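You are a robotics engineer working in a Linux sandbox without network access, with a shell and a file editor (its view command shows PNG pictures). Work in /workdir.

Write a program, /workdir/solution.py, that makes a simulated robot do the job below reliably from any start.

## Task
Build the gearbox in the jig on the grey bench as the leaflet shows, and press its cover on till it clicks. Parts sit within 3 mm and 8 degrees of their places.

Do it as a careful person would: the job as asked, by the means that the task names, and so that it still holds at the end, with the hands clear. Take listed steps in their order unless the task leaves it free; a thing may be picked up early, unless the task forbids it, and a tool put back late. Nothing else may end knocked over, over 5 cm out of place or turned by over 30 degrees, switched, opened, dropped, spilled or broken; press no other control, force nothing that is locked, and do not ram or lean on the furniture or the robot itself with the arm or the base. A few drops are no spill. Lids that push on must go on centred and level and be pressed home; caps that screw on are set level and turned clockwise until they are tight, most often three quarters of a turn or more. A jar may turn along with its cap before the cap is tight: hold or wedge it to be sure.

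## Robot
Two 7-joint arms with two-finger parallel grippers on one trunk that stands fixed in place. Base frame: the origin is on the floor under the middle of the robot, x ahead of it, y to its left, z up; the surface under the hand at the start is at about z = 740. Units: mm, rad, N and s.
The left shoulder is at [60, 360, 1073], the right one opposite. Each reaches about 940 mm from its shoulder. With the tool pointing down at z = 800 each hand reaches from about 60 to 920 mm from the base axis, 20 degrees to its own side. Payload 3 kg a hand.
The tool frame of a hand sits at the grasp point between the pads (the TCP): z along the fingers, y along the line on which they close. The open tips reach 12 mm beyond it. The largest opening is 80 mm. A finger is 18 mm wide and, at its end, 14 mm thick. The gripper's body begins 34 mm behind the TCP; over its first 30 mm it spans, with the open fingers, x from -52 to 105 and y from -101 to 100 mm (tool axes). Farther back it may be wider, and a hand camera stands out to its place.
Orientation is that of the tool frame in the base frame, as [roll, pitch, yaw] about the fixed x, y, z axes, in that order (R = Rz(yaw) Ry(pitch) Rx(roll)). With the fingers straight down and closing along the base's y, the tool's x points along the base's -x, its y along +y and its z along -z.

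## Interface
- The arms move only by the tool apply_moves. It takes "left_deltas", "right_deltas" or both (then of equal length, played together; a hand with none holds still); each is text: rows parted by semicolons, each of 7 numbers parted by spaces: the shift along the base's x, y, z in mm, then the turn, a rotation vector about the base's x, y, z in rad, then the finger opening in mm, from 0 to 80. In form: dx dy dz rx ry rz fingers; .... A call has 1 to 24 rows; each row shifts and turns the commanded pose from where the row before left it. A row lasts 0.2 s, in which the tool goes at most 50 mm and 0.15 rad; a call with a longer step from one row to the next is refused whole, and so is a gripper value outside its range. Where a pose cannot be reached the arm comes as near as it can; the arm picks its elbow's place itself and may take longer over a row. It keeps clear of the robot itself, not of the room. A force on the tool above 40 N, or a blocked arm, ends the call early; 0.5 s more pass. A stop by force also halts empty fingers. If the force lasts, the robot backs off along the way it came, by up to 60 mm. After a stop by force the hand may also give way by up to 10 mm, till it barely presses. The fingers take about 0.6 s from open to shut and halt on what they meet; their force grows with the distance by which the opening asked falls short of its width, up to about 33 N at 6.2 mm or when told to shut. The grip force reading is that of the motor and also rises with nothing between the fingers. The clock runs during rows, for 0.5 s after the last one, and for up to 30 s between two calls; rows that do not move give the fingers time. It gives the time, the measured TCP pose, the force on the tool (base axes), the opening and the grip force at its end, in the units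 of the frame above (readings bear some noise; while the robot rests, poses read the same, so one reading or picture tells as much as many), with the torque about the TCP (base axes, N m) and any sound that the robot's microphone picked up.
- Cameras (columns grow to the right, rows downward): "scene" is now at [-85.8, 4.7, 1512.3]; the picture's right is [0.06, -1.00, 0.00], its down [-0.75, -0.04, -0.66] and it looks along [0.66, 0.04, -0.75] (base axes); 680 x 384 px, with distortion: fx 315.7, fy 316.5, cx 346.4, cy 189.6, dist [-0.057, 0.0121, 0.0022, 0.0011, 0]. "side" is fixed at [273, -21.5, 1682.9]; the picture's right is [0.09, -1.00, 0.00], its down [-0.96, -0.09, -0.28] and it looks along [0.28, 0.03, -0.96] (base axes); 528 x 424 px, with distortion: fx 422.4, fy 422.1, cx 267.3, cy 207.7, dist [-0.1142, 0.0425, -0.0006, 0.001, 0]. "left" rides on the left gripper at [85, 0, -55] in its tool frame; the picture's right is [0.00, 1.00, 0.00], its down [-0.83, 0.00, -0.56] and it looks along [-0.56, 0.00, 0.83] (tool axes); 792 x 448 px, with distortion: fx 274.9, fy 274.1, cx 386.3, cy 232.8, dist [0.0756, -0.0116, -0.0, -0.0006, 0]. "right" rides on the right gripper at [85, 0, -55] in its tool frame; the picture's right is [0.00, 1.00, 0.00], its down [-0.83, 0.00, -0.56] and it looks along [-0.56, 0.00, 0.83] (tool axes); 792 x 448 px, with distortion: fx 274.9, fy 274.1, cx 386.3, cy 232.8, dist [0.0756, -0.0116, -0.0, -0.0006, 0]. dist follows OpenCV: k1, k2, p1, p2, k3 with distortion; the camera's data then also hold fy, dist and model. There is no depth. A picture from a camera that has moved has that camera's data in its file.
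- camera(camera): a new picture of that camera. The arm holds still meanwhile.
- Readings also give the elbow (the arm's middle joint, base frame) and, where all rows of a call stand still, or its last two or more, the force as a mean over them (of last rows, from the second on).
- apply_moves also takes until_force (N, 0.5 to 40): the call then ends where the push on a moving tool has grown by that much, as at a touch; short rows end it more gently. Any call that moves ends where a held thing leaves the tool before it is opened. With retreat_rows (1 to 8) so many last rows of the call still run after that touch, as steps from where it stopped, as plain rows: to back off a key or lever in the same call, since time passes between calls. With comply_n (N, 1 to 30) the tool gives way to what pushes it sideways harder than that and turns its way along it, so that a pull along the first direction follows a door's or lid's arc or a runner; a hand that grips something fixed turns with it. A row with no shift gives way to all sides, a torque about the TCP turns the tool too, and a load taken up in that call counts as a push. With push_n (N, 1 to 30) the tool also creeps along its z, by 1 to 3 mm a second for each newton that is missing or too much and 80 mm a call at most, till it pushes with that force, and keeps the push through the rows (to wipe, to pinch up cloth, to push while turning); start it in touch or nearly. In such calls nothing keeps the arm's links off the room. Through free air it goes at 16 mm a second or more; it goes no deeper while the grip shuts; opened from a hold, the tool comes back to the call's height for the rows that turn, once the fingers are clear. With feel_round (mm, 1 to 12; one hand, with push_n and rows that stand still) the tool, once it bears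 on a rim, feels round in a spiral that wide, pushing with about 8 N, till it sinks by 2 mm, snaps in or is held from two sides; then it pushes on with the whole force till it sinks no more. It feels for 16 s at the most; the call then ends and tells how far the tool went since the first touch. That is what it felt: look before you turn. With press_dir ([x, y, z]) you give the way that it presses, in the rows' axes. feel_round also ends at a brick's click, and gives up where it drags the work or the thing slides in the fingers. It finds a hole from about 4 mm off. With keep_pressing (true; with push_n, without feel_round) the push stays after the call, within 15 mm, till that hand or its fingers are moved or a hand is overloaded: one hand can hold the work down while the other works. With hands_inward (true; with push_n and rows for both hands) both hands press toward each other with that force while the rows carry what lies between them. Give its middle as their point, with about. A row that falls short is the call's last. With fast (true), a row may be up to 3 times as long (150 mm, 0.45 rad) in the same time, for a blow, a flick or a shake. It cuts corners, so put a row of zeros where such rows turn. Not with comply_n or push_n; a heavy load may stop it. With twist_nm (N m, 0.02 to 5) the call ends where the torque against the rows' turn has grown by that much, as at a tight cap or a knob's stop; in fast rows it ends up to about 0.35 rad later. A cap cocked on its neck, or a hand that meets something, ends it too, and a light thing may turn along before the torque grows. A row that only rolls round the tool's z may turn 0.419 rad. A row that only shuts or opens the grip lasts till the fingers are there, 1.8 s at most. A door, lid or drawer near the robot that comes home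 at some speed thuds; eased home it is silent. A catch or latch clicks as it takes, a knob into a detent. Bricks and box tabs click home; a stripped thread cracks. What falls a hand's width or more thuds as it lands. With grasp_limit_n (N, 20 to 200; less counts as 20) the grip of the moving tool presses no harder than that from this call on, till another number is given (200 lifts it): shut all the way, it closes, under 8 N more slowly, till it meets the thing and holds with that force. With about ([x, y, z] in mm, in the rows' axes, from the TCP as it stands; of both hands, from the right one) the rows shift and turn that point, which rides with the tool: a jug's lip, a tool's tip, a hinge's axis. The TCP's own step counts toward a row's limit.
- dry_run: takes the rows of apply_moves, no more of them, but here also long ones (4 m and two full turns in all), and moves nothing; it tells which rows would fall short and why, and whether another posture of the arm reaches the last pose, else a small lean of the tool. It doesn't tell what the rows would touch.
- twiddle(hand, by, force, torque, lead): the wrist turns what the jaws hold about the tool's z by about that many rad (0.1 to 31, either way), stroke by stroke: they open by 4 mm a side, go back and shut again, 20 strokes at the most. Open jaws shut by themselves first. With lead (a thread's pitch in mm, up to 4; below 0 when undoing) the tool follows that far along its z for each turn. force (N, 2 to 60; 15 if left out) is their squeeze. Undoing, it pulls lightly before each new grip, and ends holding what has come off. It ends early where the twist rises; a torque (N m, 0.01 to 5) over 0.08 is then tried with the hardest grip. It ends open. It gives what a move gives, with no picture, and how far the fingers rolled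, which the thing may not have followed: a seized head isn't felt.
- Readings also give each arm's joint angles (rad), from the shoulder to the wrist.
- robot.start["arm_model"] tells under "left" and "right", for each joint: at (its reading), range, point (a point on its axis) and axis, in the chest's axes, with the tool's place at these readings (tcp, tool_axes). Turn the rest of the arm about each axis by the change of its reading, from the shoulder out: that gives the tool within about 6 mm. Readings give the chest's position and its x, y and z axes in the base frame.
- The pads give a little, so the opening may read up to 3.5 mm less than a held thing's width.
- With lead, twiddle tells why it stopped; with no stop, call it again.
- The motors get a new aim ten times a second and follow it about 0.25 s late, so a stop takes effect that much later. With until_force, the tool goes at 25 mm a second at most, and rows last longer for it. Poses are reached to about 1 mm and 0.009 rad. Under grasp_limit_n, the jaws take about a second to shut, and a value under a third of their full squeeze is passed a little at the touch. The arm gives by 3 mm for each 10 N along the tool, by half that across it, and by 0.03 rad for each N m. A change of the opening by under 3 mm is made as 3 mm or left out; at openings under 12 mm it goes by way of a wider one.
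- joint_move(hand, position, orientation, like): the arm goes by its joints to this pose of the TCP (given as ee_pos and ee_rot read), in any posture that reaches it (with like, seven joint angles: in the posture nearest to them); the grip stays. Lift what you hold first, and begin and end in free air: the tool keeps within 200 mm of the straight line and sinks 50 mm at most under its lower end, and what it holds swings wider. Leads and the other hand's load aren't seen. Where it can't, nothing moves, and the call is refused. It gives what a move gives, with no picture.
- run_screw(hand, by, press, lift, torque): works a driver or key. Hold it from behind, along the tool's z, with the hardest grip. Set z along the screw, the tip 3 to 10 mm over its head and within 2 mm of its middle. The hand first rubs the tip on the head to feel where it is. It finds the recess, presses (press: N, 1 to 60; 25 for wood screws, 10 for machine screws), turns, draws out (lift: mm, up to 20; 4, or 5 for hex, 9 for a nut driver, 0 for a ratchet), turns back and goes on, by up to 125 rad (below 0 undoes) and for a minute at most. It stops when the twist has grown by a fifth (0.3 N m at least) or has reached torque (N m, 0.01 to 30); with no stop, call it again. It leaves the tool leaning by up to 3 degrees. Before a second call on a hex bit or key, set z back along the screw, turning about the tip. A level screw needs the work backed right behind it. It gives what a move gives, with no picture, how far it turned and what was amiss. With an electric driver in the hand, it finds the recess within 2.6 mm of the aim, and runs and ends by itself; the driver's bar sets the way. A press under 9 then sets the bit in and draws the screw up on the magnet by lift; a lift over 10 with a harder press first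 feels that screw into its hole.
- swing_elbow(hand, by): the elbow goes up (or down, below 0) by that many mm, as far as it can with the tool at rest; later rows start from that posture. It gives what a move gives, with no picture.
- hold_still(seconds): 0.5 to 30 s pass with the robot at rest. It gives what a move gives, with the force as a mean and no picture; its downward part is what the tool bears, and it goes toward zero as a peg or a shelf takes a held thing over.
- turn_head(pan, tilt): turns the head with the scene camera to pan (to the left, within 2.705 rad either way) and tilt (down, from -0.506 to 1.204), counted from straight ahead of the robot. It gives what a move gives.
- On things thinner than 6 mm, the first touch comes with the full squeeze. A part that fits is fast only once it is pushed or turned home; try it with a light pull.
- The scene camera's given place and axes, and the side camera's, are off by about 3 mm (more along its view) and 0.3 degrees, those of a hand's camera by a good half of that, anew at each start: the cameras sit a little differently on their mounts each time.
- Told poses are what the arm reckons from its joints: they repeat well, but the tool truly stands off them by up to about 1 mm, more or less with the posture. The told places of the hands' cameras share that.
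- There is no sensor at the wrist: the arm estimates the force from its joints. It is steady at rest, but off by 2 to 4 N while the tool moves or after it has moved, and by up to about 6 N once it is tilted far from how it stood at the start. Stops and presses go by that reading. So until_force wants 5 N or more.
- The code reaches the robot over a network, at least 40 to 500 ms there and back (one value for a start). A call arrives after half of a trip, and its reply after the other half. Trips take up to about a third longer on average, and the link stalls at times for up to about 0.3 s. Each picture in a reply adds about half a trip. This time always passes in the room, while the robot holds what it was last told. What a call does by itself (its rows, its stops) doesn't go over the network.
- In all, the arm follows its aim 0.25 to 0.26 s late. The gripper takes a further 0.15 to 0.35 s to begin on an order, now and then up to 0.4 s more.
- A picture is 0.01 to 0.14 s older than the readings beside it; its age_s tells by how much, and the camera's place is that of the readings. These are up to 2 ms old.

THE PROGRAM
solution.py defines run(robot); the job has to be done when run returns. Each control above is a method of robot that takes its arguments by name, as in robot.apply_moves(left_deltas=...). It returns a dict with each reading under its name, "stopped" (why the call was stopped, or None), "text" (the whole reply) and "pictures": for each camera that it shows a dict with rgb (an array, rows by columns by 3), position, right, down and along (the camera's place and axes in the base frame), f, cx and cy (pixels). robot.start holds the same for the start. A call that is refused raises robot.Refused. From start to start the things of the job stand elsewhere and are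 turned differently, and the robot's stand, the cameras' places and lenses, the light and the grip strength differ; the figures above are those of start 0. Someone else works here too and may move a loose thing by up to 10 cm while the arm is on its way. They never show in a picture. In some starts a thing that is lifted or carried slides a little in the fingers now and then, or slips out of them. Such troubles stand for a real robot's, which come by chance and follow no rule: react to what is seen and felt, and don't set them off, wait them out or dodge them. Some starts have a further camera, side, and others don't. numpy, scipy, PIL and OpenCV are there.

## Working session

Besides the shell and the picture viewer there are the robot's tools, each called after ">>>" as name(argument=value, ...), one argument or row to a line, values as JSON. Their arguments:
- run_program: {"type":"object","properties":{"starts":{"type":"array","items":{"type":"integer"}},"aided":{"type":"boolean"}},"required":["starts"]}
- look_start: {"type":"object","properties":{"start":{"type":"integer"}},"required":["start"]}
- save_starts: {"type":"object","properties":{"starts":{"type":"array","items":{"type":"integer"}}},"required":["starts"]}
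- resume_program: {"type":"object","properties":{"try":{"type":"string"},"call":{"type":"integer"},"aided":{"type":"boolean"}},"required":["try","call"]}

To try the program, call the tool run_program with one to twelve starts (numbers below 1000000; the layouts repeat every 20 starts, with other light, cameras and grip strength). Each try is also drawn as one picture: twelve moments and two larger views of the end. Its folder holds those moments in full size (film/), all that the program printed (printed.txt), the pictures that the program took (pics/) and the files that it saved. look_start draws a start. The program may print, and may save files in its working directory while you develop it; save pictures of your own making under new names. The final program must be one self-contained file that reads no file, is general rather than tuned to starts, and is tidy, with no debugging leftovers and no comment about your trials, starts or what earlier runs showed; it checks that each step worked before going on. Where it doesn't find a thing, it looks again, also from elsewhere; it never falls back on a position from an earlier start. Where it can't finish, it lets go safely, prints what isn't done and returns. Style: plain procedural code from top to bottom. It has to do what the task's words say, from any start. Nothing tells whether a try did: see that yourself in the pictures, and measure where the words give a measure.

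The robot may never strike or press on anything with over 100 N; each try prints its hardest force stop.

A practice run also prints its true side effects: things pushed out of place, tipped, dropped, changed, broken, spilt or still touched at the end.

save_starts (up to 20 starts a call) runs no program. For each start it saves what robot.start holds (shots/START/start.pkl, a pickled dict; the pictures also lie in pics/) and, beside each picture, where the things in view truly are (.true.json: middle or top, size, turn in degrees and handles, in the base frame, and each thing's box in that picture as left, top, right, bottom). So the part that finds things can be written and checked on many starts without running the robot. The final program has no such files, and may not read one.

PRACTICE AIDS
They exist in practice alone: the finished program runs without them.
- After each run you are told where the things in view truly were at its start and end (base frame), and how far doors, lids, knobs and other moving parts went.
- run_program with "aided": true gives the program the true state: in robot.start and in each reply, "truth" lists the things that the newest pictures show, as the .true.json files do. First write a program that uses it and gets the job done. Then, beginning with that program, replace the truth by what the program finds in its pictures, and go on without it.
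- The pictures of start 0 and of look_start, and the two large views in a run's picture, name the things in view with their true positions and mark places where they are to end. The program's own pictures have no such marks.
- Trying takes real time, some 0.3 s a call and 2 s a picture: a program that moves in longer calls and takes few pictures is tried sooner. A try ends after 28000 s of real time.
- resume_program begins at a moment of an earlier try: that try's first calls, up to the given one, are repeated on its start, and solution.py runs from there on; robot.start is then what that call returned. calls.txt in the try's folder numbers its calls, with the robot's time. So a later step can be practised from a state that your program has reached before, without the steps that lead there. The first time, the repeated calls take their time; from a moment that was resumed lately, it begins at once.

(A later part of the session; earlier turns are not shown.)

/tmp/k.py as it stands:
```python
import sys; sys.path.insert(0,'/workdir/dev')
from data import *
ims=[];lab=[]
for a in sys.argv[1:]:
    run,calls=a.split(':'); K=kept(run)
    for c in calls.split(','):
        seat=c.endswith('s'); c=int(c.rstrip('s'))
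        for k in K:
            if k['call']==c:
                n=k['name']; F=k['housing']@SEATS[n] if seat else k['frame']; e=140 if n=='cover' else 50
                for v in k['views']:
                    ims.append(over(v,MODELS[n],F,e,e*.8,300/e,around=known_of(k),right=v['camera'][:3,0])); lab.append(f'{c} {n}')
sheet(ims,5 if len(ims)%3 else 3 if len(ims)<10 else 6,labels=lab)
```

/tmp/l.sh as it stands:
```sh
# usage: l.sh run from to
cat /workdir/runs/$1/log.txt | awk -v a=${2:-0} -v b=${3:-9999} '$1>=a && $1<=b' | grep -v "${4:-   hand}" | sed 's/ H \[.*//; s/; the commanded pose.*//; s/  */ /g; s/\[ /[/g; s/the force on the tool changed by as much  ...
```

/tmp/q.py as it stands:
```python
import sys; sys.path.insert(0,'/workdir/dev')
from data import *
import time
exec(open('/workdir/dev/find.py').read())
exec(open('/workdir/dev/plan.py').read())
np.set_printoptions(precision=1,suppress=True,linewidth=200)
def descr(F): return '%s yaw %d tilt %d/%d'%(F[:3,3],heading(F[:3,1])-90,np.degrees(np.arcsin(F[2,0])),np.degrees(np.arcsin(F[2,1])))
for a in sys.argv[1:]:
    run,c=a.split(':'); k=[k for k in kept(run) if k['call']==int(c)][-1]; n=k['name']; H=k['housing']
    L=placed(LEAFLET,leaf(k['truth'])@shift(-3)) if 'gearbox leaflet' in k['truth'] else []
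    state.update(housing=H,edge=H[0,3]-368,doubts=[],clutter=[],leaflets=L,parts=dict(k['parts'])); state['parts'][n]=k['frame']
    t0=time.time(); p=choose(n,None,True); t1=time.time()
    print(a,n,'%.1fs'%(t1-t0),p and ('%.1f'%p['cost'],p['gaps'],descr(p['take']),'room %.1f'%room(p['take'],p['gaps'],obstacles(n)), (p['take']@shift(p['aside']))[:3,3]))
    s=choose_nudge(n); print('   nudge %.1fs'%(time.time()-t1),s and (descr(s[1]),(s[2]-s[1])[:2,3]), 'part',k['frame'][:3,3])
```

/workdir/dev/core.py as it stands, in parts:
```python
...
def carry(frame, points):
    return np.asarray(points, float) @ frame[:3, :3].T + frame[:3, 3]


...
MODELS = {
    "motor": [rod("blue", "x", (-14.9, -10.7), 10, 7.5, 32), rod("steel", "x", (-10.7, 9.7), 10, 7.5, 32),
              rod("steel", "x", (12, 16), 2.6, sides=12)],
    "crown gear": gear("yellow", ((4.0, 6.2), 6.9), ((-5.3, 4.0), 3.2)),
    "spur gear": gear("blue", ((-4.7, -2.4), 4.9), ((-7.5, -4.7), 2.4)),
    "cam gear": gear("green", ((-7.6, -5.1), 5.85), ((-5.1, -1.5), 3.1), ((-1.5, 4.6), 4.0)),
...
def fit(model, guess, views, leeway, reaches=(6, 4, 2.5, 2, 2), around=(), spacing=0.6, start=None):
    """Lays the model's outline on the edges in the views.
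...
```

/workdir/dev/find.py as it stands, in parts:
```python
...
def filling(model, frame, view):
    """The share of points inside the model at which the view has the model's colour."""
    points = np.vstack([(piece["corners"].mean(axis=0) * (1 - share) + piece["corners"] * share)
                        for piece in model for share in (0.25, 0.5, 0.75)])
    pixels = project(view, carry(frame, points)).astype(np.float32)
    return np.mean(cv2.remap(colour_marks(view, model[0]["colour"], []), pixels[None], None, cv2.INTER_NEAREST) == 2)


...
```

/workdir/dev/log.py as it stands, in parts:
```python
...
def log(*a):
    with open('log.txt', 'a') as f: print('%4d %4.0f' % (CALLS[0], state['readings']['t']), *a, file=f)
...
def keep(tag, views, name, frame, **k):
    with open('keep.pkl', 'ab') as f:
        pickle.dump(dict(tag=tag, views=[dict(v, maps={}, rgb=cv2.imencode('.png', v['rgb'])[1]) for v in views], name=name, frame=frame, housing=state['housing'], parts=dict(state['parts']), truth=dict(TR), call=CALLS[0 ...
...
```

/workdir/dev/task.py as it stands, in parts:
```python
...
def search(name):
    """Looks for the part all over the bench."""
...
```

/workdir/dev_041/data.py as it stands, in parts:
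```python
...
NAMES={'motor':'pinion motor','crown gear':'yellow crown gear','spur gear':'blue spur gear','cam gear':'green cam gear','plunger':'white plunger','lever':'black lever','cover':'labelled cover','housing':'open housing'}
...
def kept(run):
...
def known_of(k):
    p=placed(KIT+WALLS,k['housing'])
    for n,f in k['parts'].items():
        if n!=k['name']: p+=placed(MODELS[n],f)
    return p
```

```bash
cd /workdir; sh /tmp/l.sh 070_start107; cat dev/data.py
```

```text
 7 10 .. calibrate ['left'] 0.9583333
 13 18 .. calibrate ['right'] 0.9464286
 39 48 leaflet [array([-1.4, -210.4, -2.7, 209.6]), array([87.3, -746.6, 38. , -329.5])]
 39 48 ready [] 3
 55 101 look motor right ['0.66'] at [540.3 193.5 747.2]  T[0.2 0.3 0.7] y160 t0
 57 101 plan motor right seat c0.5 (20, 26) take [542.4 192.7 757.2] y-19 p1 r0 put [615. -80.3 773.2] y89 p0 r0 drop 6.2
 81 133 !!  {'until_force': 5} stopped in row 6 (right hand): touch
 96 155 look motor right ['0.72', '0.67'] SEAT [0.1 0.4 -0.2 0.7 -2.4 1.8] T[-0. 0. -0.] y-88 t0
 113 191 look crown gear left ['0.97'] at [726.4 15.4 744.9]  T[0.6 0.6 0.1] y161 t22
 115 191 plan crown gear left seat c3.8 (2.2, 8.2) take [721.7 18.2 760.9] y161 p11 r22 put [620.4 -104.8 777.9] y-90 p0 r0 drop 4.0
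 147 236 look crown gear left ['0.89'] SEAT [-0.3 0. 0.2 -0.6 -0.1 -0.6] T[-0.2 0.2 -0.4] y-90 t22
 163 255 look spur gear left ['1.02'] at [574.6 96.6 759.8]  T[0.4 0.4 0.2] y-90 t0
 165 255 plan spur gear left seat c4.1 (2.3, 8.3) take [571. 92.1 774.5] y-90 p0 r0 put [612.1 -115.4 777.6] y-90 p0 r0 drop 4.5
 193 292 look spur gear left ['0.89'] SEAT [1. 0.3 -0.4 0.4 -0.2 -0.5] T[0.5 -0.1 0.3] y-90 t22
 202 304 look cam gear left ['0.91'] at [574.7 12.9 760.3]  T[0.3 0.1 -0.3] y-90 t0
 204 304 plan cam gear left RELAY c17.4 (11.7, 17.7) take [568.5 12.9 770.4] y-179 p0 r0 put [493.7 -120. 756.3] y179 p0 r0 drop -11.8
 239 357 look cam gear left ['0.75', '0.71'] at [500. -122.3 744.3]  T[-0. 0.3 0.7] y-91 t24
 241 357 plan cam gear left seat c0.4 (12.2, 18.2) take [501.3 -124.3 758.3] y-86 p0 r-10 put [613.7 -121.7 775.8] y-90 p0 r0 drop 4.0
 270 399 look cam gear left ['0.96'] SEAT [0.7 -0.3 -0.1 0.3 -0.2 -0.8] T[0.2 0.4 -0. ] y-90 t22
 287 426 look plunger right ['0.94'] at [575.1 -259.9 757.1]  T[-0.1 -0. -0.1] y90 t0
 289 426 plan plunger right seat c1.5 (7.5, 13.5) take [575.1 -257.9 768.6] y90 p0 r0 put [615.6 -154.7 773.1] y89 p0 r0 drop 7.5
 320 467 look plunger right ['1.00'] SEAT [0.3 0.4 0.5 -0.2 -0.6 -0.1] T[-0.2 0.2 -0.7] y90 t0
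 336 488 look lever right ['0.74', '0.70'] at [678.3 -75.2 749.3]  T[-0.5 -0.2 0.3] y-20 t25
 338 488 plan lever right seat c3.9 (6.4, 12.4) take [683.3 -76.5 760.1] y160 p-15 r2 put [620.9 -133.5 775.2] y90 p5 r0 drop 6.0
 356 520 !!  {} stopped in row 8 (right hand): the held thing left the tool
 356 523 .. travel ['right', 'lever'] False
 367 535 look lever right ['0.05', '0.88'] at [660.1 -78.8 743.1]  T[0.5 -0.3 0.1] y-65 t90
 374 555 look lever right ['0.88'] at [660. -78.8 743. ]  T[0.5 -0.3 0.3] y-65 t90
 374 555 NO PLAN lever
 379 568 .. nudge ['lever'] True
 381 573 .. travel ['right'] False
 385 578 look lever right ['0.18'] at [658.1 -64.1 745.2]  T[-1.6 4.9 -3. ] y-24 t90
 385 578 .. look_at ['lever', 'right'] False
 416 639 look lever right ['0.70', '0.65'] at [654.1 -61.4 743.5]  T[-0.4 0.1 0. ] y-24 t90
 416 639 .. search ['lever'] True
 423 659 look lever right ['0.83', '0.78'] at [653.7 -60.9 743.1]  T[0. -0.4 0.3] y-24 t90
 423 659 NO PLAN lever
 428 681 .. nudge ['lever'] True
 435 690 look lever right ['0.08', '0.77'] at [658.4 -34.8 743.7]  T[0.3 -0.6 -0.3] y-25 t90
 437 690 plan lever right RELAY c69.1 (28.6, 34.6) take [665. -33.8 757. ] y91 p42 r3 put [301.5 -125.8 756.1] y0 p-42 r0 drop -3.0
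 464 747 look lever right ['0.94'] at [312.8 -119.5 749.3]  T[0.1 -1.1 0.4] y-89 t25
 466 747 plan lever right seat c2.3 (6.4, 12.4) take [313. -126. 759.6] y91 p-22 r0 put [620.9 -134.8 774.3] y90 p0 r0 drop 5.0
 505 798 look lever right ['0.78', '0.73', '0.24'] SEAT [-0.9 0.2 0.6 0.7 1.8 0.9] T[0.3 -1.6 -0. ] y-89 t0
 512 820 look motor right ['0.88'] SEAT [0. -0.4 1.9 44.4 -0.9 0.8] T[0.4 -0.3 -0.4] y-90 t49
 512 820 NO PLAN motor
 520 842 !!  {'until_force': 8} stopped in row 5 (left hand): touch
 521 845 .. nudge ['motor'] True
 530 862 look motor right ['0.85'] SEAT [0.3 -1.3 2.4 57.4 -0.9 1.2] T[0.6 0.9 -0.7] y-90 t66
 530 862 NO PLAN motor
 535 876 !!  {'until_force': 8} stopped in row 6 (left hand): touch
 536 880 .. nudge ['motor'] True
 544 895 look motor right ['0.45'] SEAT [0.5 -3.8 2.4 -126.5 -4.8 2.6] T[0.3 0. -1.1] y-90 t98
 544 895 NO PLAN motor
 550 911 !!  {'until_force': 8} stopped in row 4 (left hand): touch
 551 914 .. nudge ['motor'] True
 560 932 look motor right ['0.49'] SEAT [0.3 -1.3 2.8 -110.2 -1. -3.8] T[1.8 0.7 -1.2] y-91 t98
 560 932 NO PLAN motor
 566 948 !!  {'until_force': 8} stopped in row 6 (left hand): touch
 567 952 .. nudge ['motor'] True
 576 970 look motor right ['0.25'] SEAT [-0.2 -4.6 3.6 -93.3 -3.5 -3.2] T[6.9 0.1 -2. ] y-91 t82
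 576 970 .. look_at ['motor', 'right'] False
 607 1022 look motor right ['0.86'] SEAT [-0.5 2.5 1.8 81.3 -1.6 0. ] T[-0.7 0.3 0.1] y-91 t82
 607 1022 .. search ['motor'] True
 614 1033 look motor right ['0.80'] SEAT [-0.3 2.7 2. 85.2 -1.5 0.2] T[-0.4 -0.1 -0.2] y-91 t82
 614 1033 NO PLAN motor
 618 1041 !!  {'until_force': 8} stopped in row 8 (right hand): touch
 619 1045 .. nudge ['motor'] True
 626 1055 look motor right ['0.46'] SEAT [0.3 -2.5 1.4 -107.5 -4. 2.7] T[1. -0.1 0.4] y-90 t114
 626 1055 NO PLAN motor
 631 1071 !!  {'until_force': 8} stopped in row 5 (left hand): touch
 632 1074 .. nudge ['motor'] True
 640 1090 look motor right ['0.54'] SEAT [0.4 -3. 1.3 -104. -2.6 1.5] T[0.6 0.1 0.3] y-90 t114
 640 1090 NO PLAN motor
 644 1100 !!  {'until_force': 8} stopped in row 5 (right hand): touch
 645 1103 .. nudge ['motor'] True
 652 1114 look motor right ['0.83'] SEAT [0.3 -1.7 1.5 111.3 -0.8 1.6] T[0.4 -0.1 0.1] y-90 t114
 652 1114 NO PLAN motor
 657 1128 !!  {'until_force': 8} stopped in row 5 (left hand): touch
 658 1131 .. nudge ['motor'] True
 666 1148 look motor right ['0.84'] SEAT [0.5 -2. 1.8 114.6 -0.6 1.9] T[-0.5 0. -0.1] y-90 t114
 666 1148 NO PLAN motor
 670 1156 !!  {'until_force': 8} stopped in row 4 (right hand): touch
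 671 1159 .. nudge ['motor'] True
 678 1169 look motor right ['0.84'] SEAT [0.5 -2. 1.9 114.6 -0.4 1.5] T[-0.4 -0. -0.2] y-90 t114
 678 1169 NO PLAN motor
 682 1178 !!  {'until_force': 8} stopped in row 4 (right hand): touch
 683 1182 .. nudge ['motor'] True
 690 1192 look motor right ['0.85'] SEAT [0.5 -2.1 1.9 113.1 -0.7 1.9] T[-0.6 0.1 0.1] y-90 t113
 690 1192 NO PLAN motor
 694 1201 !!  {'until_force': 8} stopped in row 4 (right hand): touch
 695 1204 .. nudge ['motor'] True
 702 1215 look motor right ['0.45'] SEAT [0.6 -0.7 3. -111.1 -1.2 1.3] T[2.1 1. -1.2] y-89 t98
 702 1215 NO PLAN motor
 706 1224 !!  {'until_force': 8} stopped in row 6 (right hand): touch
 707 1227 .. nudge ['motor'] True
 714 1238 look motor right ['0.47'] SEAT [0.3 -1.6 2.1 -102.6 -3.2 3.2] T[1.9 0.4 -0.3] y-91 t114
 714 1238 NO PLAN motor
 718 1248 !!  {'until_force': 8} stopped in row 5 (right hand): touch
 719 1252 .. nudge ['motor'] True
 726 1264 look motor right ['0.26'] SEAT [-0.4 -2.5 3.1 -113.3 -1. 8.9] T[4.7 -0.5 -1.5] y-91 t98
 726 1264 .. look_at ['motor', 'right'] False
 757 1318 look motor right ['0.88'] SEAT [-0.1 2.1 1.8 96.6 -1.6 0.2] T[0.5 -0.1 -0.1] y-91 t98
 757 1318 .. search ['motor'] True
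 764 1329 look motor right ['0.77'] SEAT [-0.1 2.4 2.2 108.2 -2.9 0.6] T[0.2 -0.3 -0.3] y-91 t98
 764 1329 NO PLAN motor
 769 1344 !!  {'until_force': 8} stopped in row 7 (left hand): touch
 770 1347 .. nudge ['motor'] True
 778 1363 look motor right ['0.87'] SEAT [1.2 -0.1 1.9 113.5 3.9 5.8] T[-0.4 -0.1 -0.2] y-85 t114
 778 1363 NO PLAN motor
 784 1380 !!  {'until_force': 8} stopped in row 5 (left hand): touch
 785 1383 .. nudge ['motor'] True
 794 1401 look motor right ['0.83'] SEAT [0.3 0.8 2.2 117.1 0.7 4. ] T[-0.2 -0.2 -0.3] y-88 t114
 794 1401 NO PLAN motor
 798 1410 !!  {'until_force': 8} stopped in row 6 (right hand): touch
 799 1413 .. nudge ['motor'] True
 806 1423 look motor right ['0.80'] SEAT [0.5 0.5 1.9 98.5 -4.9 -2.5] T[-0.1 -0.3 -0.2] y-95 t98
 806 1423 NO PLAN motor
 810 1434 !!  {'until_force': 8} stopped in row 5 (right hand): touch
 811 1437 .. nudge ['motor'] True
 818 1449 look motor right ['0.89'] SEAT [0. -1.6 1.9 114.9 -1.1 0.9] T[0.3 0.2 -0.1] y-91 t114
 818 1449 NO PLAN motor
 823 1463 !!  {'until_force': 8} stopped in row 4 (left hand): touch
 824 1466 .. nudge ['motor'] True
 832 1482 look motor right ['0.89'] SEAT [0.1 -1. 1.9 116.3 -1.7 1.5] T[-0.5 0.3 -0.2] y-91 t114
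 832 1482 NO PLAN motor
 837 1495 !!  {'until_force': 8} stopped in row 5 (left hand): touch
 838 1499 .. nudge ['motor'] True
 846 1514 look motor right ['0.90'] SEAT [0.7 -1.5 2. 115.3 -2.8 0.7] T[0.2 -0.3 -0.1] y-92 t114
 846 1514 NO PLAN motor
 850 1522 !!  {'until_force': 8} stopped in row 4 (right hand): touch
 851 1525 .. nudge ['motor'] True
 858 1535 look motor right ['0.84'] SEAT [0.2 -1.9 1.9 115.2 -0.3 2.4] T[-0.6 -0.2 -0.1] y-89 t113
 858 1535 NO PLAN motor
 863 1549 !!  {'until_force': 8} stopped in row 4 (left hand): touch
 864 1552 .. nudge ['motor'] True
 872 1567 look motor right ['0.85'] SEAT [0.4 -2.1 1.7 113.3 -0.7 1.6] T[-0.3 -0. -0.1] y-90 t113
 872 1567 NO PLAN motor
 876 1578 !!  {'until_force': 8} stopped in row 4 (right hand): touch
 877 1580 .. nudge ['motor'] True
 880 1589 final mot[-1 -1 2 1 114] cro[0 0 0 1 0] spu[-1 0 0 0 0] cam[0 0 0 1 0] plu[-1 -3 0 -1 0] lev[0 1 1 -1 0] cov[207 14 -21 -6 0]
 880 1589 end 1767
import sys; sys.path.insert(0,'/workdir/dev')
import pickle, numpy as np
from viz import *
def load(s):
    V,T,S,M=pickle.load(open(f'/workdir/survey/{s}.pkl','rb'))
    cam=np.eye(4); cam[:3,:3]=np.array([S['right'],S['down'],S['along']]).T; cam[:3,3]=S['position']
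    return V,T,make_view(S,cam)
NAMES={'motor':'pinion motor','crown gear':'yellow crown gear','spur gear':'blue spur gear','cam gear':'green cam gear','plunger':'white plunger','lever':'black lever','cover':'labelled cover','housing':'open housing'}
def tframe(T,name):
    t=T[NAMES[name]]; F = shift(*t['centre']) @ turn('z', t['yaw'])
    if 'crown' in name: F = F @ turn('x', 20.5 if t['tilt']>10 else t['tilt'])
    if 'lever' in name: F = F @ (turn('y', t['tilt']) if t['tilt']<80 else turn('x',90)) @ shift(-5, 0, .75)
    if 'cover' in name: F = F @ turn('x',t['tilt']) @ shift(0, 0, -4.5)
    if 'housing' in name: F = F @ shift(0, 0, 6)
    return F
def load2(s): return pickle.load(open(f'/workdir/survey2/{s}.pkl','rb'))
def dd(a,b):
    d=difference(a,b); d[3:]*=57.3; return d
def leaf(T):
    t=T['gearbox leaflet']; return shift(*t['centre'][:2],740)@turn('z',t['yaw']+90)@shift(-96.5)
def kept(run):
    out=[]
    with open(f'/workdir/runs/{run}/keep.pkl','rb') as f:
        while True:
            try: k=pickle.load(f)
            except EOFError: break
            for v in k['views']: v['rgb']=cv2.imdecode(v['rgb'],1)
            k['run']=run; out.append(k)
    return out
def known_of(k):
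    p=placed(KIT+WALLS,k['housing'])
    for n,f in k['parts'].items():
        if n!=k['name']: p+=placed(MODELS[n],f)
    return p
```

```bash
cd /workdir; cat > /tmp/t.py <<'E'
import sys; sys.path.insert(0,'/workdir/dev')
from data import *
np.set_printoptions(precision=1,suppress=True,linewidth=200)
run,n=sys.argv[1:3]
last=None
for k in kept(run):
    t=k['truth'].get(NAMES[n]); h=k['truth'].get('open housing')
    if t:
        s=(tuple(np.round(t['centre'],1)),round(t['yaw']),round(t['tilt']))
        if s!=last: print(k['call'],k['tag'],k['name'],[float(x) for x in s[0]],s[1:], h and h['centre'])
        last=s
E
python /tmp/t.py 070_start107 motor | head -30; python /tmp/t.py 070_start107 plunger | head -20;  ls runs/070_start107 runs/070_start107/film
```

```text
55 look motor [540.0, 194.0, 748.0] (160, 0) [615.0, -120.0, 754.0]
75 hand motor [615.0, -84.0, 776.0] (-91, 2) [615.0, -120.0, 754.0]
96 look motor [616.0, -83.0, 757.0] (-88, 0) [616.0, -120.0, 754.0]
385 look lever [614.0, -83.0, 759.0] (-90, 49) [614.0, -120.0, 754.0]
505 look lever [615.0, -83.0, 759.0] (-90, 49) [615.0, -120.0, 754.0]
530 look motor [614.0, -83.0, 759.0] (-90, 66) [615.0, -121.0, 754.0]
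544 look motor [611.0, -84.0, 759.0] (-90, 98) [614.0, -121.0, 754.0]
560 look motor [615.0, -83.0, 759.0] (-91, 98) [615.0, -121.0, 754.0]
576 look motor [617.0, -83.0, 759.0] (-91, 82) [615.0, -120.0, 754.0]
626 look motor [613.0, -84.0, 759.0] (-90, 114) [614.0, -121.0, 754.0]
640 look motor [612.0, -84.0, 759.0] (-90, 114) [614.0, -121.0, 754.0]
652 look motor [613.0, -84.0, 759.0] (-90, 114) [614.0, -121.0, 754.0]
666 look motor [612.0, -84.0, 759.0] (-90, 114) [614.0, -121.0, 754.0]
690 look motor [612.0, -84.0, 759.0] (-90, 113) [614.0, -121.0, 754.0]
702 look motor [616.0, -83.0, 759.0] (-89, 98) [615.0, -121.0, 754.0]
714 look motor [615.0, -83.0, 759.0] (-91, 114) [614.0, -120.0, 754.0]
726 look motor [617.0, -83.0, 759.0] (-91, 98) [614.0, -120.0, 754.0]
778 look motor [614.0, -85.0, 759.0] (-85, 114) [614.0, -121.0, 754.0]
794 look motor [615.0, -84.0, 759.0] (-88, 114) [614.0, -120.0, 754.0]
806 look motor [615.0, -83.0, 759.0] (-95, 98) [614.0, -119.0, 754.0]
818 look motor [613.0, -82.0, 759.0] (-91, 114) [614.0, -119.0, 754.0]
846 look motor [613.0, -83.0, 759.0] (-92, 114) [614.0, -119.0, 754.0]
858 look motor [612.0, -84.0, 759.0] (-89, 113) [615.0, -121.0, 754.0]
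872 look motor [612.0, -84.0, 759.0] (-90, 113) [614.0, -121.0, 754.0]
55 look motor [575.0, -260.0, 757.0] (90, 0) [615.0, -120.0, 754.0]
305 hand plunger [615.0, -158.0, 772.0] (90, 1) [616.0, -120.0, 754.0]
320 look plunger [615.0, -156.0, 754.0] (90, 0) [616.0, -120.0, 754.0]
385 look lever [612.0, -156.0, 754.0] (87, 0) [614.0, -120.0, 754.0]
505 look lever [613.0, -156.0, 754.0] (87, 0) [615.0, -120.0, 754.0]
530 look motor [612.0, -156.0, 754.0] (87, 0) [615.0, -121.0, 754.0]
544 look motor [612.0, -156.0, 754.0] (88, 0) [614.0, -121.0, 754.0]
576 look motor [612.0, -156.0, 754.0] (87, 0) [615.0, -120.0, 754.0]
626 look motor [611.0, -156.0, 754.0] (88, 0) [614.0, -121.0, 754.0]
652 look motor [612.0, -156.0, 754.0] (88, 0) [614.0, -121.0, 754.0]
690 look motor [611.0, -156.0, 754.0] (88, 0) [614.0, -121.0, 754.0]
702 look motor [612.0, -156.0, 754.0] (88, 0) [615.0, -121.0, 754.0]
714 look motor [611.0, -156.0, 754.0] (88, 0) [614.0, -120.0, 754.0]
778 look motor [612.0, -157.0, 754.0] (88, 0) [614.0, -121.0, 754.0]
794 look motor [611.0, -156.0, 754.0] (88, 0) [614.0, -120.0, 754.0]
806 look motor [612.0, -155.0, 754.0] (88, 0) [614.0, -119.0, 754.0]
818 look motor [611.0, -155.0, 754.0] (88, 0) [614.0, -119.0, 754.0]
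858 look motor [611.0, -156.0, 754.0] (88, 0) [615.0, -121.0, 754.0]
runs/070_start107:
calls.txt
film
film.png
keep.pkl
log.txt
pics
printed.txt
solution.py

runs/070_start107/film:
00_0s.png
01_47s.png
02_108s.png
03_178s.png
04_250s.png
05_389s.png
06_535s.png
07_787s.png
08_927s.png
09_1143s.png
10_1337s.png
11_1589s.png
```

```bash
cd /workdir; sed -n '372,388p' runs/070_start107/calls.txt | cut -c1-420; python /tmp/q.py 070_start107:374; python /tmp/k.py 070_start107:374,385
```

```text
372 553.0 s camera
373 555.3 s apply_moves
374 555.5 s camera
375 559.3 s apply_moves
376 562.1 s apply_moves
377 564.1 s apply_moves
378 567.0 s apply_moves
379 568.5 s apply_moves
380 571.2 s apply_moves
381 573.3 s apply_moves
382 575.5 s apply_moves
383 575.7 s camera
384 578.0 s apply_moves
385 578.2 s camera
386 583.5 s apply_moves
387 584.7 s apply_moves
388 587.0 s apply_moves
070_start107:374 lever 0.6s None
   nudge 0.5s ('[ 660.5 -108.   752.9] yaw 90 tilt 0/0', array([ 0., 28.])) part [660.  -78.8 743. ]
```

View /tmp/a.png

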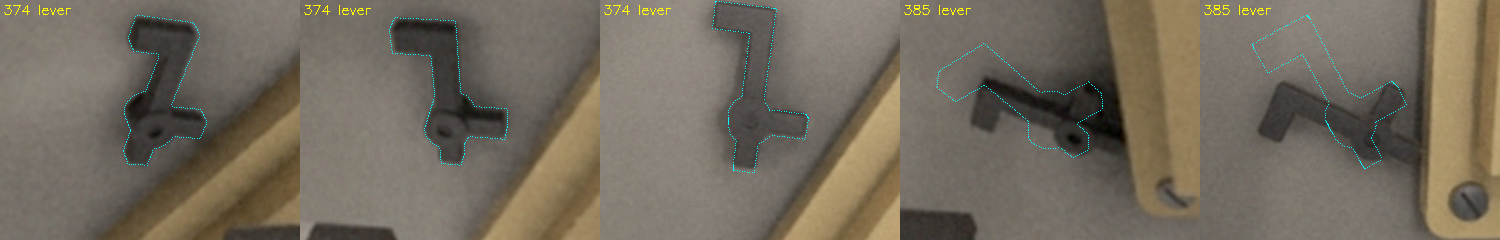

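```bash
cd /workdir; cat /tmp/s.py; for r in 055 063 070; do python /tmp/s.py $r; done; grep -H "left the tool" runs/0[4-7]*/log.txt | sed 's/runs.//; s/.log.txt//; s/apply_moves//; s/; the commanded.*//' | cut -c1-130 | tail -50
```

```text
import re,glob,sys,collections
N=collections.Counter(); S=collections.defaultdict(list); M=collections.defaultdict(list)
for f in sorted(sum((glob.glob(f'/workdir/runs/{a}*/log.txt') for a in sys.argv[1:]),[])):
    run=f.split('/')[-2]; run=run[1:3]+'_'+run.split('start')[1]; key=None; hands=0
    for l in open(f):
        m=re.search(r'plan (.*?) (left|right) (seat|RELAY) c\S+ \((\S+),',l)
        if m: key=(m.group(1),m.group(4)); hands=0
        if '   hand' in l:
            hands+=1
            if hands==1: N[key]+=1
        if 'left the tool' in l: S[key].append(run+':'+l.split()[0])
        if '.. take' in l: M[key].append(run+':'+l.split()[0])
for k in sorted(N): print(k,N[k],'slips',S[k],'None',M[k])
('cam gear', '11.7') 13 slips ['55_81:307'] None ['55_81:281']
('cam gear', '12.2') 13 slips [] None ['55_82:317']
('cover', '24') 14 slips ['55_74:796'] None []
('cover', '72.1') 6 slips [] None ['55_72:448', '55_72:465', '55_72:505', '55_72:712']
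('crown gear', '13.8') 2 slips [] None []
('crown gear', '2.2') 16 slips [] None ['55_77:155', '55_83:120']
('lever', '13') 1 slips [] None []
('lever', '28.6') 1 slips [] None []
('lever', '6.4') 13 slips ['55_74:350'] None ['55_80:425']
('motor', '20') 15 slips ['55_73:75'] None ['55_73:77', '55_81:54']
('motor', '31') 2 slips [] None []
('plunger', '30') 5 slips [] None []
('plunger', '7.5') 12 slips ['55_76:374'] None ['55_76:376']
('spur gear', '2.3') 13 slips ['55_82:205'] None ['55_82:207']
('cam gear', '11.7') 14 slips [] None ['63_88:245', '63_88:282']
('cam gear', '12.2') 15 slips [] None ['63_84:401', '63_87:289']
('cover', '24') 14 slips ['63_95:458'] None ['63_95:460']
('cover', '72.1') 4 slips [] None []
('crown gear', '13.8') 3 slips [] None []
('crown gear', '2.2') 16 slips [] None ['63_86:150', '63_86:169', '63_86:192', '63_86:231']
('lever', '13') 1 slips [] None []
('lever', '28.6') 4 slips [] None ['63_85:358']
('lever', '6.4') 11 slips [] None []
('motor', '20') 16 slips ['63_84:71'] None []
('plunger', '7.5') 11 slips [] None []
('spur gear', '2.3') 13 slips ['63_87:180'] None []
('cam gear', '11.7') 12 slips ['70_97:428'] None ['70_99:344']
('cam gear', '12.2') 14 slips ['70_102:284', '70_103:253', '70_98:276', '70_98:344', '70_99:415'] None []
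('cover', '24') 10 slips [] None ['70_102:574']
('cover', '72.1') 3 slips [] None []
('crown gear', '1.5') 1 slips [] None ['70_104:467']
('crown gear', '13.8') 2 slips [] None []
('crown gear', '2.2') 21 slips ['70_102:125', '70_99:207'] None ['70_104:198', '70_104:304', '70_104:326', '70_104:408', '70_104:546', '70_104:581', '70_99:239']
('lever', '28.6') 3 slips [] None []
('lever', '6.4') 10 slips ['70_107:356'] None []
('motor', '20') 20 slips ['70_97:66', '70_97:102', '70_97:174'] None []
('motor', '31') 1 slips [] None []
('plunger', '7.5') 9 slips [] None []
('spur gear', '2.3') 13 slips ['70_100:180', '70_102:169'] None ['70_102:171']
040_start40: 248  426 !!  {} stopped in row 8 (left hand): the held thing left the tool
040_start40: 287  484 !!  {} stopped in row 1 (left hand): the held thing left the tool
040_start40: 358  619 !!  {} stopped in row 2 (right hand): the held thing left the tool
040_start44: 292  411 !!  {} stopped in row 2 (left hand): the held thing left the tool
040_start45: 269  378 !!  {} stopped in row 4 (left hand): the held thing left the tool
040_start45: 382  548 !!  {} stopped in row 2 (right hand): the held thing left the tool
040_start56:  69  141 !!  {} stopped in row 9 (left hand): the held thing left the tool
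040_start56: 345  607 !!  {} stopped in row 7 (left hand): the held thing left the tool
042_start60: 283  378 !!  {} stopped in row 2 (left hand): the held thing left the tool
042_start61:  79  132 !!  {} stopped in row 2 (left hand): the held thing left the tool
042_start61: 244  329 !!  {} stopped in row 7 (left hand): the held thing left the tool
042_start62: 274  358 !!  {} stopped in row 2 (left hand): the held thing left the tool
042_start62: 472  640 !!  {} stopped in row 5 (right hand): the held thing left the tool
042_start64: 303  415 !!  {} stopped in row 6 (left hand): the held thing left the tool
042_start65: 100  186 !!  {} stopped in row 7 (left hand): the held thing left the tool
042_start68: 474  602 !!  {} stopped in row 14 (right hand): the held thing left the tool
042_start71: 171  248 !!  {} stopped in row 8 (left hand): the held thing left the tool
053_start65: 138 1210 !!  {} stopped in row 7 (left hand): the held thing left the tool
055_start73:  75  130 !!  {} stopped in row 5 (right hand): the held thing left the tool
055_start74: 350  532 !!  {} stopped in row 16 (right hand): the held thing left the tool
055_start74: 796 1400 !!  {} stopped in row 6 (right hand): the held thing left the tool
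055_start76: 374  478 !!  {} stopped in row 2 (right hand): the held thing left the tool
055_start81: 307  377 !!  {} stopped in row 6 (left hand): the held thing left the tool
055_start82: 205  312 !!  {} stopped in row 2 (left hand): the held thing left the tool
063_start84:  71  120 !!  {} stopped in row 10 (left hand): the held thing left the tool
063_start87: 180  260 !!  {} stopped in row 6 (left hand): the held thing left the tool
063_start95: 458  728 !!  {} stopped in row 5 (right hand): the held thing left the tool
070_start100: 180  299 !!  {} stopped in row 8 (left hand): the held thing left the tool
070_start102: 125  205 !!  {} stopped in row 2 (left hand): the held thing left the tool
070_start102: 169  266 !!  {} stopped in row 5 (left hand): the held thing left the tool
070_start102: 284  424 !!  {} stopped in row 6 (left hand): the held thing left the tool
070_start103: 253  331 !!  {} stopped in row 7 (right hand): the held thing left the tool
070_start107: 356  520 !!  {} stopped in row 8 (right hand): the held thing left the tool
070_start97:  66  111 !!  {} stopped in row 4 (right hand): the held thing left the tool
070_start97: 102  168 !!  {} stopped in row 19 (left hand): the held thing left the tool
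070_start97: 174  289 !!  {} stopped in row 21 (right hand): the held thing left the tool
070_start97: 428  670 !!  {'until_force': 8} stopped in row 1 (right hand): the held thing left the tool
070_start98: 276  409 !!  {} stopped in row 5 (left hand): the held thing left the tool
070_start98: 344  509 !!  {} stopped in row 8 (left hand): the held thing left the tool
070_start99: 207  278 !!  {} stopped in row 5 (right hand): the held thing left the tool
070_start99: 415  521 !!  {} stopped in row 2 (left hand): the held thing left the tool
```

```bash
cd /workdir; cat > /tmp/u.py <<'E'
import re,glob,sys,collections
import numpy as np
N=collections.Counter(); B=collections.defaultdict(list)
for f in sorted(sum((glob.glob(f'/workdir/runs/{a}*/log.txt') for a in sys.argv[1:]),[])):
    run=f.split('/')[-2]; run=run[1:3]+'_'+run.split('start')[1]; key=None
    for l in open(f):
        m=re.search(r'plan (.*?) (left|right) (seat|RELAY) c\S+ \((\S+),',l)
        if m: key=m.group(1) if m.group(3)=='seat' else None; hands=0; hand=m.group(2); pl=l
        if '   hand' in l and key: hands+=1
        if 'left the tool' in l or '.. take' in l: key=None
        m=re.search(r' look (.*?) (left|right) \[.*?SEAT \[(.*?)\]',l)
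        if m and key==m.group(1) and hands>=3:
            e=np.array(m.group(3).split(),float); N[key]+=1
            if np.linalg.norm(e[:3])>2 or np.linalg.norm(e[3:])>(8 if key=='lever' else 5.5): B[key].append((run,l.split()[0],hand,e.tolist(),re.search(r'take .*? (y.*?) put',pl).group(1),pl.split()[-1]))
        if ' look ' in l: key=None
for k in sorted(N):
    print(k,N[k])
    if k!='cover':
        for b in B[k]: print('   ',*b)
E
python /tmp/u.py 042 055 063 070
```

```text
cam gear 40
    55_78 286 left [1.2, 0.7, -1.1, -42.0, -6.0, 14.9] y-87 p0 r-3 4.0
    63_87 381 right [1.9, 0.0, 3.0, -0.9, -0.1, 0.8] y147 p23 r-2 4.0
cover 39
crown gear 50
    55_76 124 left [-1.4, 0.3, 3.3, -0.3, 0.1, 0.1] y151 p22 r9 4.0
    55_76 174 right [2.2, -0.1, 3.1, -0.9, -0.1, -0.6] y90 p-11 r1 4.0
    70_104 177 left [-0.1, -1.5, 0.1, -22.7, 0.5, -2.6] y-89 p0 r21 4.0
    70_106 170 left [1.6, 0.9, 1.8, -10.0, -0.9, 8.1] y40 p-22 r3 4.0
lever 36
motor 47
plunger 40
    55_76 622 right [-0.3, 0.2, 0.3, -0.8, -120.0, 134.0] y88 p-2 r0 7.5
spur gear 45
```

```bash
cd /workdir; sh /tmp/l.sh 055_start78 255 400 xxx; sh /tmp/l.sh 070_start104 198 330 xxx;  python /tmp/k.py 070_start104:150,158,161,177 070_start103:264 070_start98:355
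```

```text
 260 432 look cam gear left ['0.88'] at [523.1 -71.4 743.6]  T[-0.1 0.4 1.4] y-89 t15
 262 432 plan cam gear left seat c1.8 (12.2, 18.2) take [522.5 -73.4 757.2] y-87 p0 r-3 put [662.8 -20.9 774.7] y-89 p0 r0 drop 4.0
 265 439 hand [0.3 0.2 -0.3] [0.1 -0. 0. ] 0.64 gap 17.8 T[-0.1 0.4 1.4] y-89 t15 
 273 450 hand [-0.1 0.9 -0.3] [0. -0. -0.] 0.51 gap 11.5 T[-0.2 -0.6 1.2] y-88 t15 
 276 455 hand [-0.1 0.8 2.2] [-0. 0. -0.1] 0.87 gap 11.5 T[0.5 -1.1 2. ] y-89 t15 Hagain [-0.4 0. -0. ] 0.89
 277 455 !!  {'until_force': 8} stopped in row 2 (left hand): touch
 286 472 look cam gear left ['0.36', '0.89'] SEAT [1.2 0.7 -1.1 -42. -6. 14.9] T[0.2 -0.2 0.8] y-91 t47
 286 472 NO PLAN cam gear
 290 490 !!  {'until_force': 8} stopped in row 6 (left hand): touch
 291 493 .. nudge ['cam gear'] True
 298 506 look cam gear left ['0.35', '0.89'] SEAT [3. 0.5 -4.5 -11.6 -5. 44.3] T[-0. 0.4 0.8] y-53 t36
 298 506 NO PLAN cam gear
 298 506 .. nudge ['cam gear'] False
 300 524 end 1168
 198 306 .. take ['crown gear'] None
 208 323 look crown gear right ['0.91'] SEAT [0. -1.3 -0.1 -23.1 0.3 -1.6] T[-0.6 -0.3 -0.9] y-88 t25
 208 323 NO PLAN crown gear
 213 339 !!  {'until_force': 8} stopped in row 5 (left hand): touch
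 214 343 .. nudge ['crown gear'] True
 224 359 look crown gear right ['0.33', '0.93'] SEAT [6.1 -1.6 -0. -23.6 -2.7 12. ] T[0. 0. 0.1] y-86 t29
 224 359 NO PLAN crown gear
 230 382 !!  {'until_force': 8} stopped in row 5 (left hand): touch
 231 386 .. nudge ['crown gear'] True
 243 407 look crown gear right ['0.93'] SEAT [7.9 -2.4 0.3 -24.6 -1.8 7.3] T[-0.1 -0.3 -0.2] y-90 t27
 243 407 NO PLAN crown gear
 249 424 !!  {'until_force': 8} stopped in row 5 (left hand): touch
 250 427 .. nudge ['crown gear'] True
 260 443 look crown gear right ['0.90'] SEAT [10.7 -1.8 0.2 -26.4 -2.5 9.4] T[0.4 -0.4 -0.3] y-96 t37
 260 443 NO PLAN crown gear
 265 458 .. nudge ['crown gear'] True
 272 468 look crown gear right ['0.18', '0.92'] SEAT [8.3 -2.3 -0.1 -23.6 -0.6 1.3] T[-0.2 0.2 0.1] y-96 t27
 272 468 NO PLAN crown gear
 278 491 !!  {'until_force': 8} stopped in row 6 (left hand): touch
 279 494 .. nudge ['crown gear'] True
 290 513 look crown gear right ['0.90'] SEAT [7.7 -2.4 0.7 -22.9 -1.8 6.9] T[-0.1 0. -0.6] y-85 t22
 292 513 plan crown gear right seat c14.1 (2.2, 8.2) take [667.9 37.7 773.4] y97 p0 r3 put [669.6 44.5 778.8] y89 p0 r0 drop 4.0
 295 519 hand [-0.3 -0.2 -2.4] [-0. -0. 0.2] 0.92 gap 8.7 T[-0.1 0. -0.6] y-85 t22 Hagain [-0. 0. -0.2] 1.00
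 304 532 .. take ['crown gear'] None
 314 549 look crown gear left ['0.93'] SEAT [7.7 -2. 0.2 -23.2 -1.8 7.1] T[-0. 0.1 -0.2] y-87 t26
 316 549 plan crown gear left seat c19.0 (2.2, 8.2) take [668.9 37.7 773. ] y-82 p0 r-3 put [670.1 44.5 778.8] y-89 p0 r0 drop 4.0
 319 555 hand [0. 0.2 -0.2] [0.1 0. -0.1] 0.81 gap 7.8 T[-0. 0.1 -0.2] y-87 t26 Hagain [-0.3 0.2 0.1] 0.88
 325 563 .. settle ['left'] False
 326 565 .. take ['crown gear'] None
```

View /tmp/a.png

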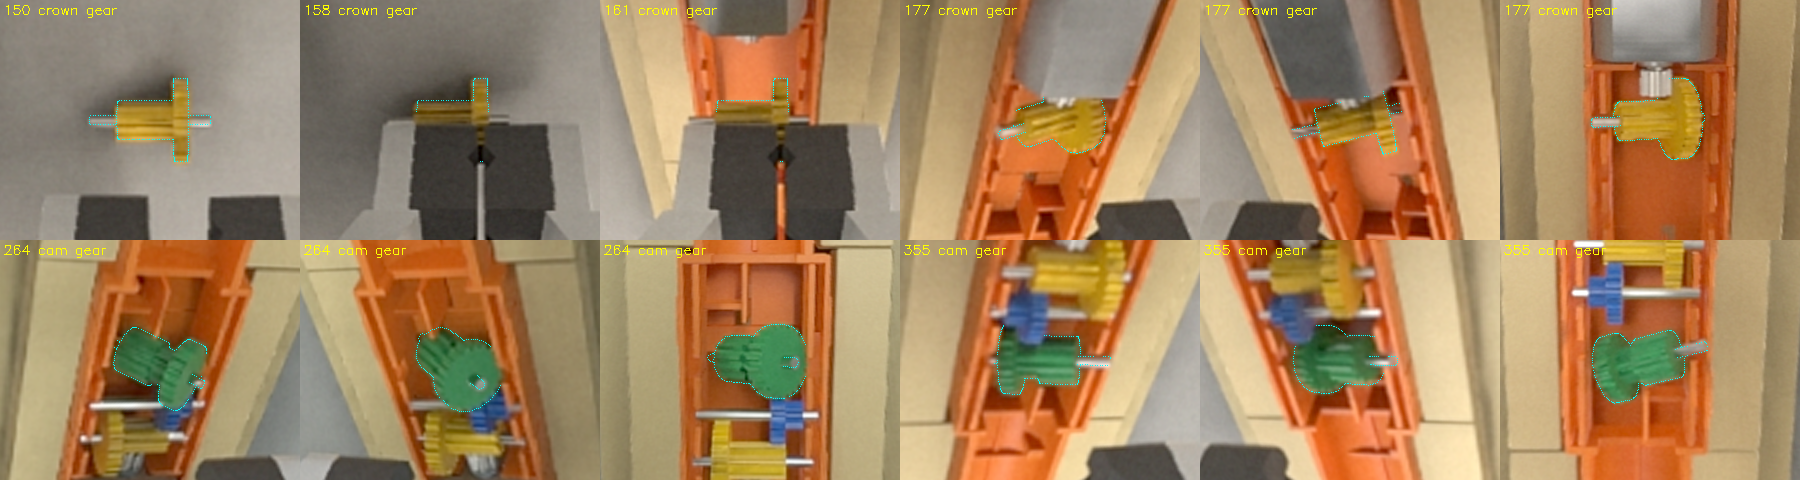

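```bash
cd /workdir; grep -n -B6 -A4 "40 N\|above\|blocked" runs/070_start106/log.txt | sed 's/ H \[.*//; s/  */ /g' | cut -c1-200 | head -40; cat > /tmp/fl.py <<'E'
import sys,glob; sys.path.insert(0,'/workdir/dev')
from data import *
exec(open('/workdir/dev/find.py').read())
np.set_printoptions(precision=2,suppress=True,linewidth=200)
for run in sys.argv[1:]:
  for k in kept(run):
    if k['tag']=='look' and k['name']=='lever':
        t=k['truth']['black lever']; F=k['frame']
        err=np.linalg.norm(np.array(t['centre'])-carry(F,(5.05,0,-.75)))
        s=fit(MODELS['lever'],F,k['views'],(2,2,2,4,4,4),(2,),known_of(k),0.4)[1]
        print(run,k['call'],'err %.1f'%err,'share %.2f'%s,np.array([filling(MODELS['lever'],F,v) for v in k['views']]))
E
python /tmp/fl.py 070_start105 063_start85; python /tmp/k.py 070_start105:339
```

```text
76- 603 765 hand [-0. 0.3 -0.7] [0. 0.3 0.2] 0.96 gap 23.4 T[-0.4 -0.5 -0.3] y-90 t2 
77- 606 769 hand [ 0. 0.3 -0.4] [-0.1 0.4 0.2] 0.96 gap 23.6 T[ 0.4 -0.2 -0. ] y-91 t1 
78- 634 797 look cover right ['1.00'] SEAT [-0.2 -0.2 1.5 0.1 -0.4 -0.5] T[-0. -0.5 -0.3] y-91 t0
79- 637 801 !! apply_moves {'until_force': 5} stopped in row 2 (right hand): the force on the tool changed by as much as was asked; the commanded pose now lies on the row's line, as far along as the t
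80- 637 802 press 5 10.6 None [1.7, 0.6, -1.5]
81- 638 804 press 15 9.9 None [-2.1, -1.8, 14.3]
82: 639 804 !! apply_moves {'push_n': 25} stopped in row 3 (right hand): the force on the tool passed its limit at 40 N (the readings are from after the stop); the commanded pose is now the measured o
83- 639 805 press 25 9.0 snap [0.0, -1.5, 3.5]
84- 642 811 final mot[-1 0 0 0 0] cro[-2 0 0 1 0] spu[-1 0 0 -1 0] cam[-2 0 0 0 0] plu[-1 1 0 0 0] lev[-1 1 1 0 1] cov[-1 1 -1 -1 0]
85- 642 811 end 1303
070_start105 308 err 0.9 share 0.46 [0.99 1.   0.94]
070_start105 339 err 0.7 share 0.43 [0.94 1.   0.95]
070_start105 347 err 407.5 share 0.25 [0.62 0.62 0.01]
070_start105 354 err 431.9 share 0.26 [0.66 0.77 0.01]
070_start105 386 err 1.0 share 0.40 [0.95 1.   0.96]
070_start105 394 err 187.4 share 0.22 [0.28 0.26 0.33]
070_start105 401 err 238.5 share 0.23 [0.22 0.18 0.24]
070_start105 433 err 0.5 share 0.45 [0.94 1.   0.97]
063_start85 339 err 0.8 share 0.70 [0.99 1.   0.98]
063_start85 368 err 0.3 share 0.78 [0.9  0.9  0.94]
063_start85 410 err 0.9 share 0.94 [1.   0.99 1.  ]
063_start85 442 err 0.6 share 0.83 [0.61 0.58 0.93]
063_start85 484 err 0.5 share 0.82 [0.62 0.6  0.95]
```

View /tmp/a.png

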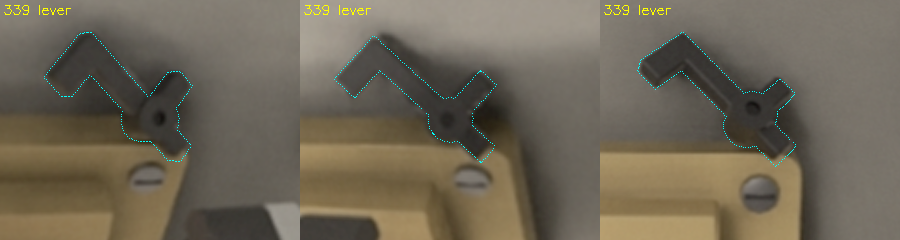

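```bash
cd /workdir; cat > /tmp/fl.py <<'E'
import sys,glob; sys.path.insert(0,'/workdir/dev')
from data import *
exec(open('/workdir/dev/find.py').read())
np.set_printoptions(precision=2,suppress=True,linewidth=200)
rows=[]
for d in sorted(sum((glob.glob(f'/workdir/runs/{a}*/keep.pkl') for a in sys.argv[1:]),[])):
  run=d.split('/')[-2]
  for k in kept(run):
    if k['tag']=='look' and k['name']=='lever':
        t=k['truth'].get('black lever'); F=k['frame']
        err=np.linalg.norm(np.array(t['centre'])-carry(F,(5.05,0,-.75))) if t else 999
        s=fit(MODELS['lever'],F,k['views'],(2,2,2,4,4,4),(2,),known_of(k),0.4)[1]
        for v in k['views']:
            v['maps']['black']=-110*np.log(v['rgb'].astype(np.float32).mean(axis=2)+10)
        s2=fit(MODELS['lever'],F,k['views'],(2,2,2,4,4,4),(2,),known_of(k),0.4)[1]
        rows.append((err,s,s2,np.mean([filling(MODELS['lever'],F,v) for v in k['views']]),run,k['call']))
good=sorted([r for r in rows if r[0]<2.5],key=lambda r:r[1]); bad=sorted([r for r in rows if r[0]>=2.5],key=lambda r:-r[2])
print(len(good),len(bad))
for r in good[:14]+bad[:12]: print('%.1f %.2f %.2f fill %.2f'%r[:4],*r[4:])
print(np.percentile([r[3] for r in good],[0,5,25,50]), np.percentile([r[2] for r in good],[0,5,25,50]), np.percentile([r[1] for r in good],[0,5,25,50]))
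E
OMP_NUM_THREADS=1 python /tmp/fl.py 042 055 063 070
```

```text
158 13
1.0 0.40 0.56 fill 0.97 070_start105 386
0.7 0.43 0.60 fill 0.97 070_start105 339
0.5 0.45 0.63 fill 0.97 070_start105 433
0.9 0.46 0.66 fill 0.98 070_start105 308
1.2 0.54 0.63 fill 0.97 042_start65 689
1.0 0.55 0.66 fill 0.96 042_start65 577
1.0 0.59 0.67 fill 0.97 042_start65 665
1.1 0.59 0.67 fill 0.97 042_start65 625
0.8 0.61 0.66 fill 0.99 042_start65 509
1.1 0.61 0.73 fill 0.94 063_start86 510
0.4 0.62 0.67 fill 0.99 042_start65 742
0.1 0.63 0.69 fill 1.00 042_start65 762
1.0 0.64 0.63 fill 0.50 070_start106 548
2.1 0.65 0.66 fill 0.43 042_start63 420
307.8 0.64 0.65 fill 0.22 055_start82 418
536.2 0.46 0.58 fill 0.85 055_start74 532
435.7 0.42 0.58 fill 0.86 055_start74 584
655.4 0.47 0.54 fill 0.41 055_start74 577
6.0 0.37 0.44 fill 0.47 055_start74 361
238.5 0.23 0.32 fill 0.22 070_start105 401
187.4 0.22 0.31 fill 0.29 070_start105 394
486.6 0.27 0.28 fill 0.35 055_start74 539
431.9 0.26 0.28 fill 0.48 070_start105 354
407.5 0.25 0.27 fill 0.42 070_start105 347
479.4 0.23 0.25 fill 0.37 055_start74 546
9.0 0.16 0.21 fill 0.68 042_start65 478
[0.43 0.49 0.67 0.78] [0.56 0.66 0.75 0.8 ] [0.4  0.61 0.72 0.78]
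```

```bash
cd /workdir; python /tmp/k.py 055_start74:532,584,577 055_start82:418; sh /tmp/l.sh 055_start74 345 600 | cut -c1-130
```

```text
 350 532 !!  {} stopped in row 16 (right hand): the held thing left the tool
 350 536 .. travel ['right', 'lever'] False
 361 549 look lever right ['0.14', '0.36'] at [528.7 -148.8 746.7]  T[-6. -0.6 0.4] y10 t165
 361 549 .. look_at ['lever', 'right'] False
 392 628 look lever right ['0.97'] at [514.3 -152.1 743.9]  T[-0.9 0.3 0.2] y10 t165
 392 628 .. search ['lever'] True
 399 640 look lever right ['0.94'] at [513.8 -151.8 744.1]  T[-0.5 0. 0. ] y10 t165
 399 640 NO PLAN lever
 405 659 .. nudge ['lever'] True
 413 674 look lever right ['0.21', '0.89'] at [514. -145. 743.7]  T[-0.4 -0.5 -0.2] y21 t90
 416 694 plan lever left RELAY c69.0 (13, 19) take [515.8 -141.1 753.9] y21 p0 r0 put [500.9 -21.9 754.2] y-89 p-6 r0 drop -13.7
 425 710 look lever left ['0.85'] at [514. -145.1 743.6]  T[-0.4 -0.4 -0. ] y21 t90
 427 710 plan lever left RELAY c67.8 (13, 19) take [515.9 -141.3 753.8] y21 p0 r0 put [500.9 -21.9 754.2] y-89 p-6 r0 drop -13.7
 446 748 .. in_reach ['right'] False
 456 770 look lever left ['0.82', '0.78'] at [496.2 -19.2 743.2]  T[0.3 -0.7 0.1] y-92 t90
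 458 770 plan lever left RELAY c62.8 (28.6, 34.6) take [492.2 -23.5 755.7] y152 p45 r0 put [304.3 -9.5 756.1] y-25 p-42 r0 drop -3
 488 837 .. travel ['left'] False
 495 850 .. travel ['right'] False
 497 855 .. travel ['right'] False
 498 856 .. travel ['right'] False
 498 856 .. look_at ['lever', 'right'] False
 532 935 look lever right ['0.51'] at [790.8 -254.6 746.4]  T[-478.7 241.6 2.1] y60 t25
 532 935 .. look_at ['lever', 'right', 0] False
 539 943 look lever right ['0.32', '0.31'] at [629.3 -382.8 755.6]  T[-318. 368.4 -6.1] y60 t25
 539 943 .. look_at ['lever', 'right', 0] False
 546 960 look lever right ['0.28'] at [555.2 -428.3 755.7]  T[-242.5 413.5 -4.7] y60 t25
 546 960 .. look_at ['lever', 'right', 0] False
 577 1029 look lever right ['0.52'] at [802. -454.8 747.1]  T[-490.2 435. 2.7] y60 t25
 577 1029 .. look_at ['lever', 'right', 0] False
 584 1040 look lever right ['0.46', '0.45', '0.41', '0.17'] at [748. -48.1 746. ]  T[-434.9 26.8 2.8] y60 t25
 584 1040 .. look_at ['lever', 'right', 0] False
```

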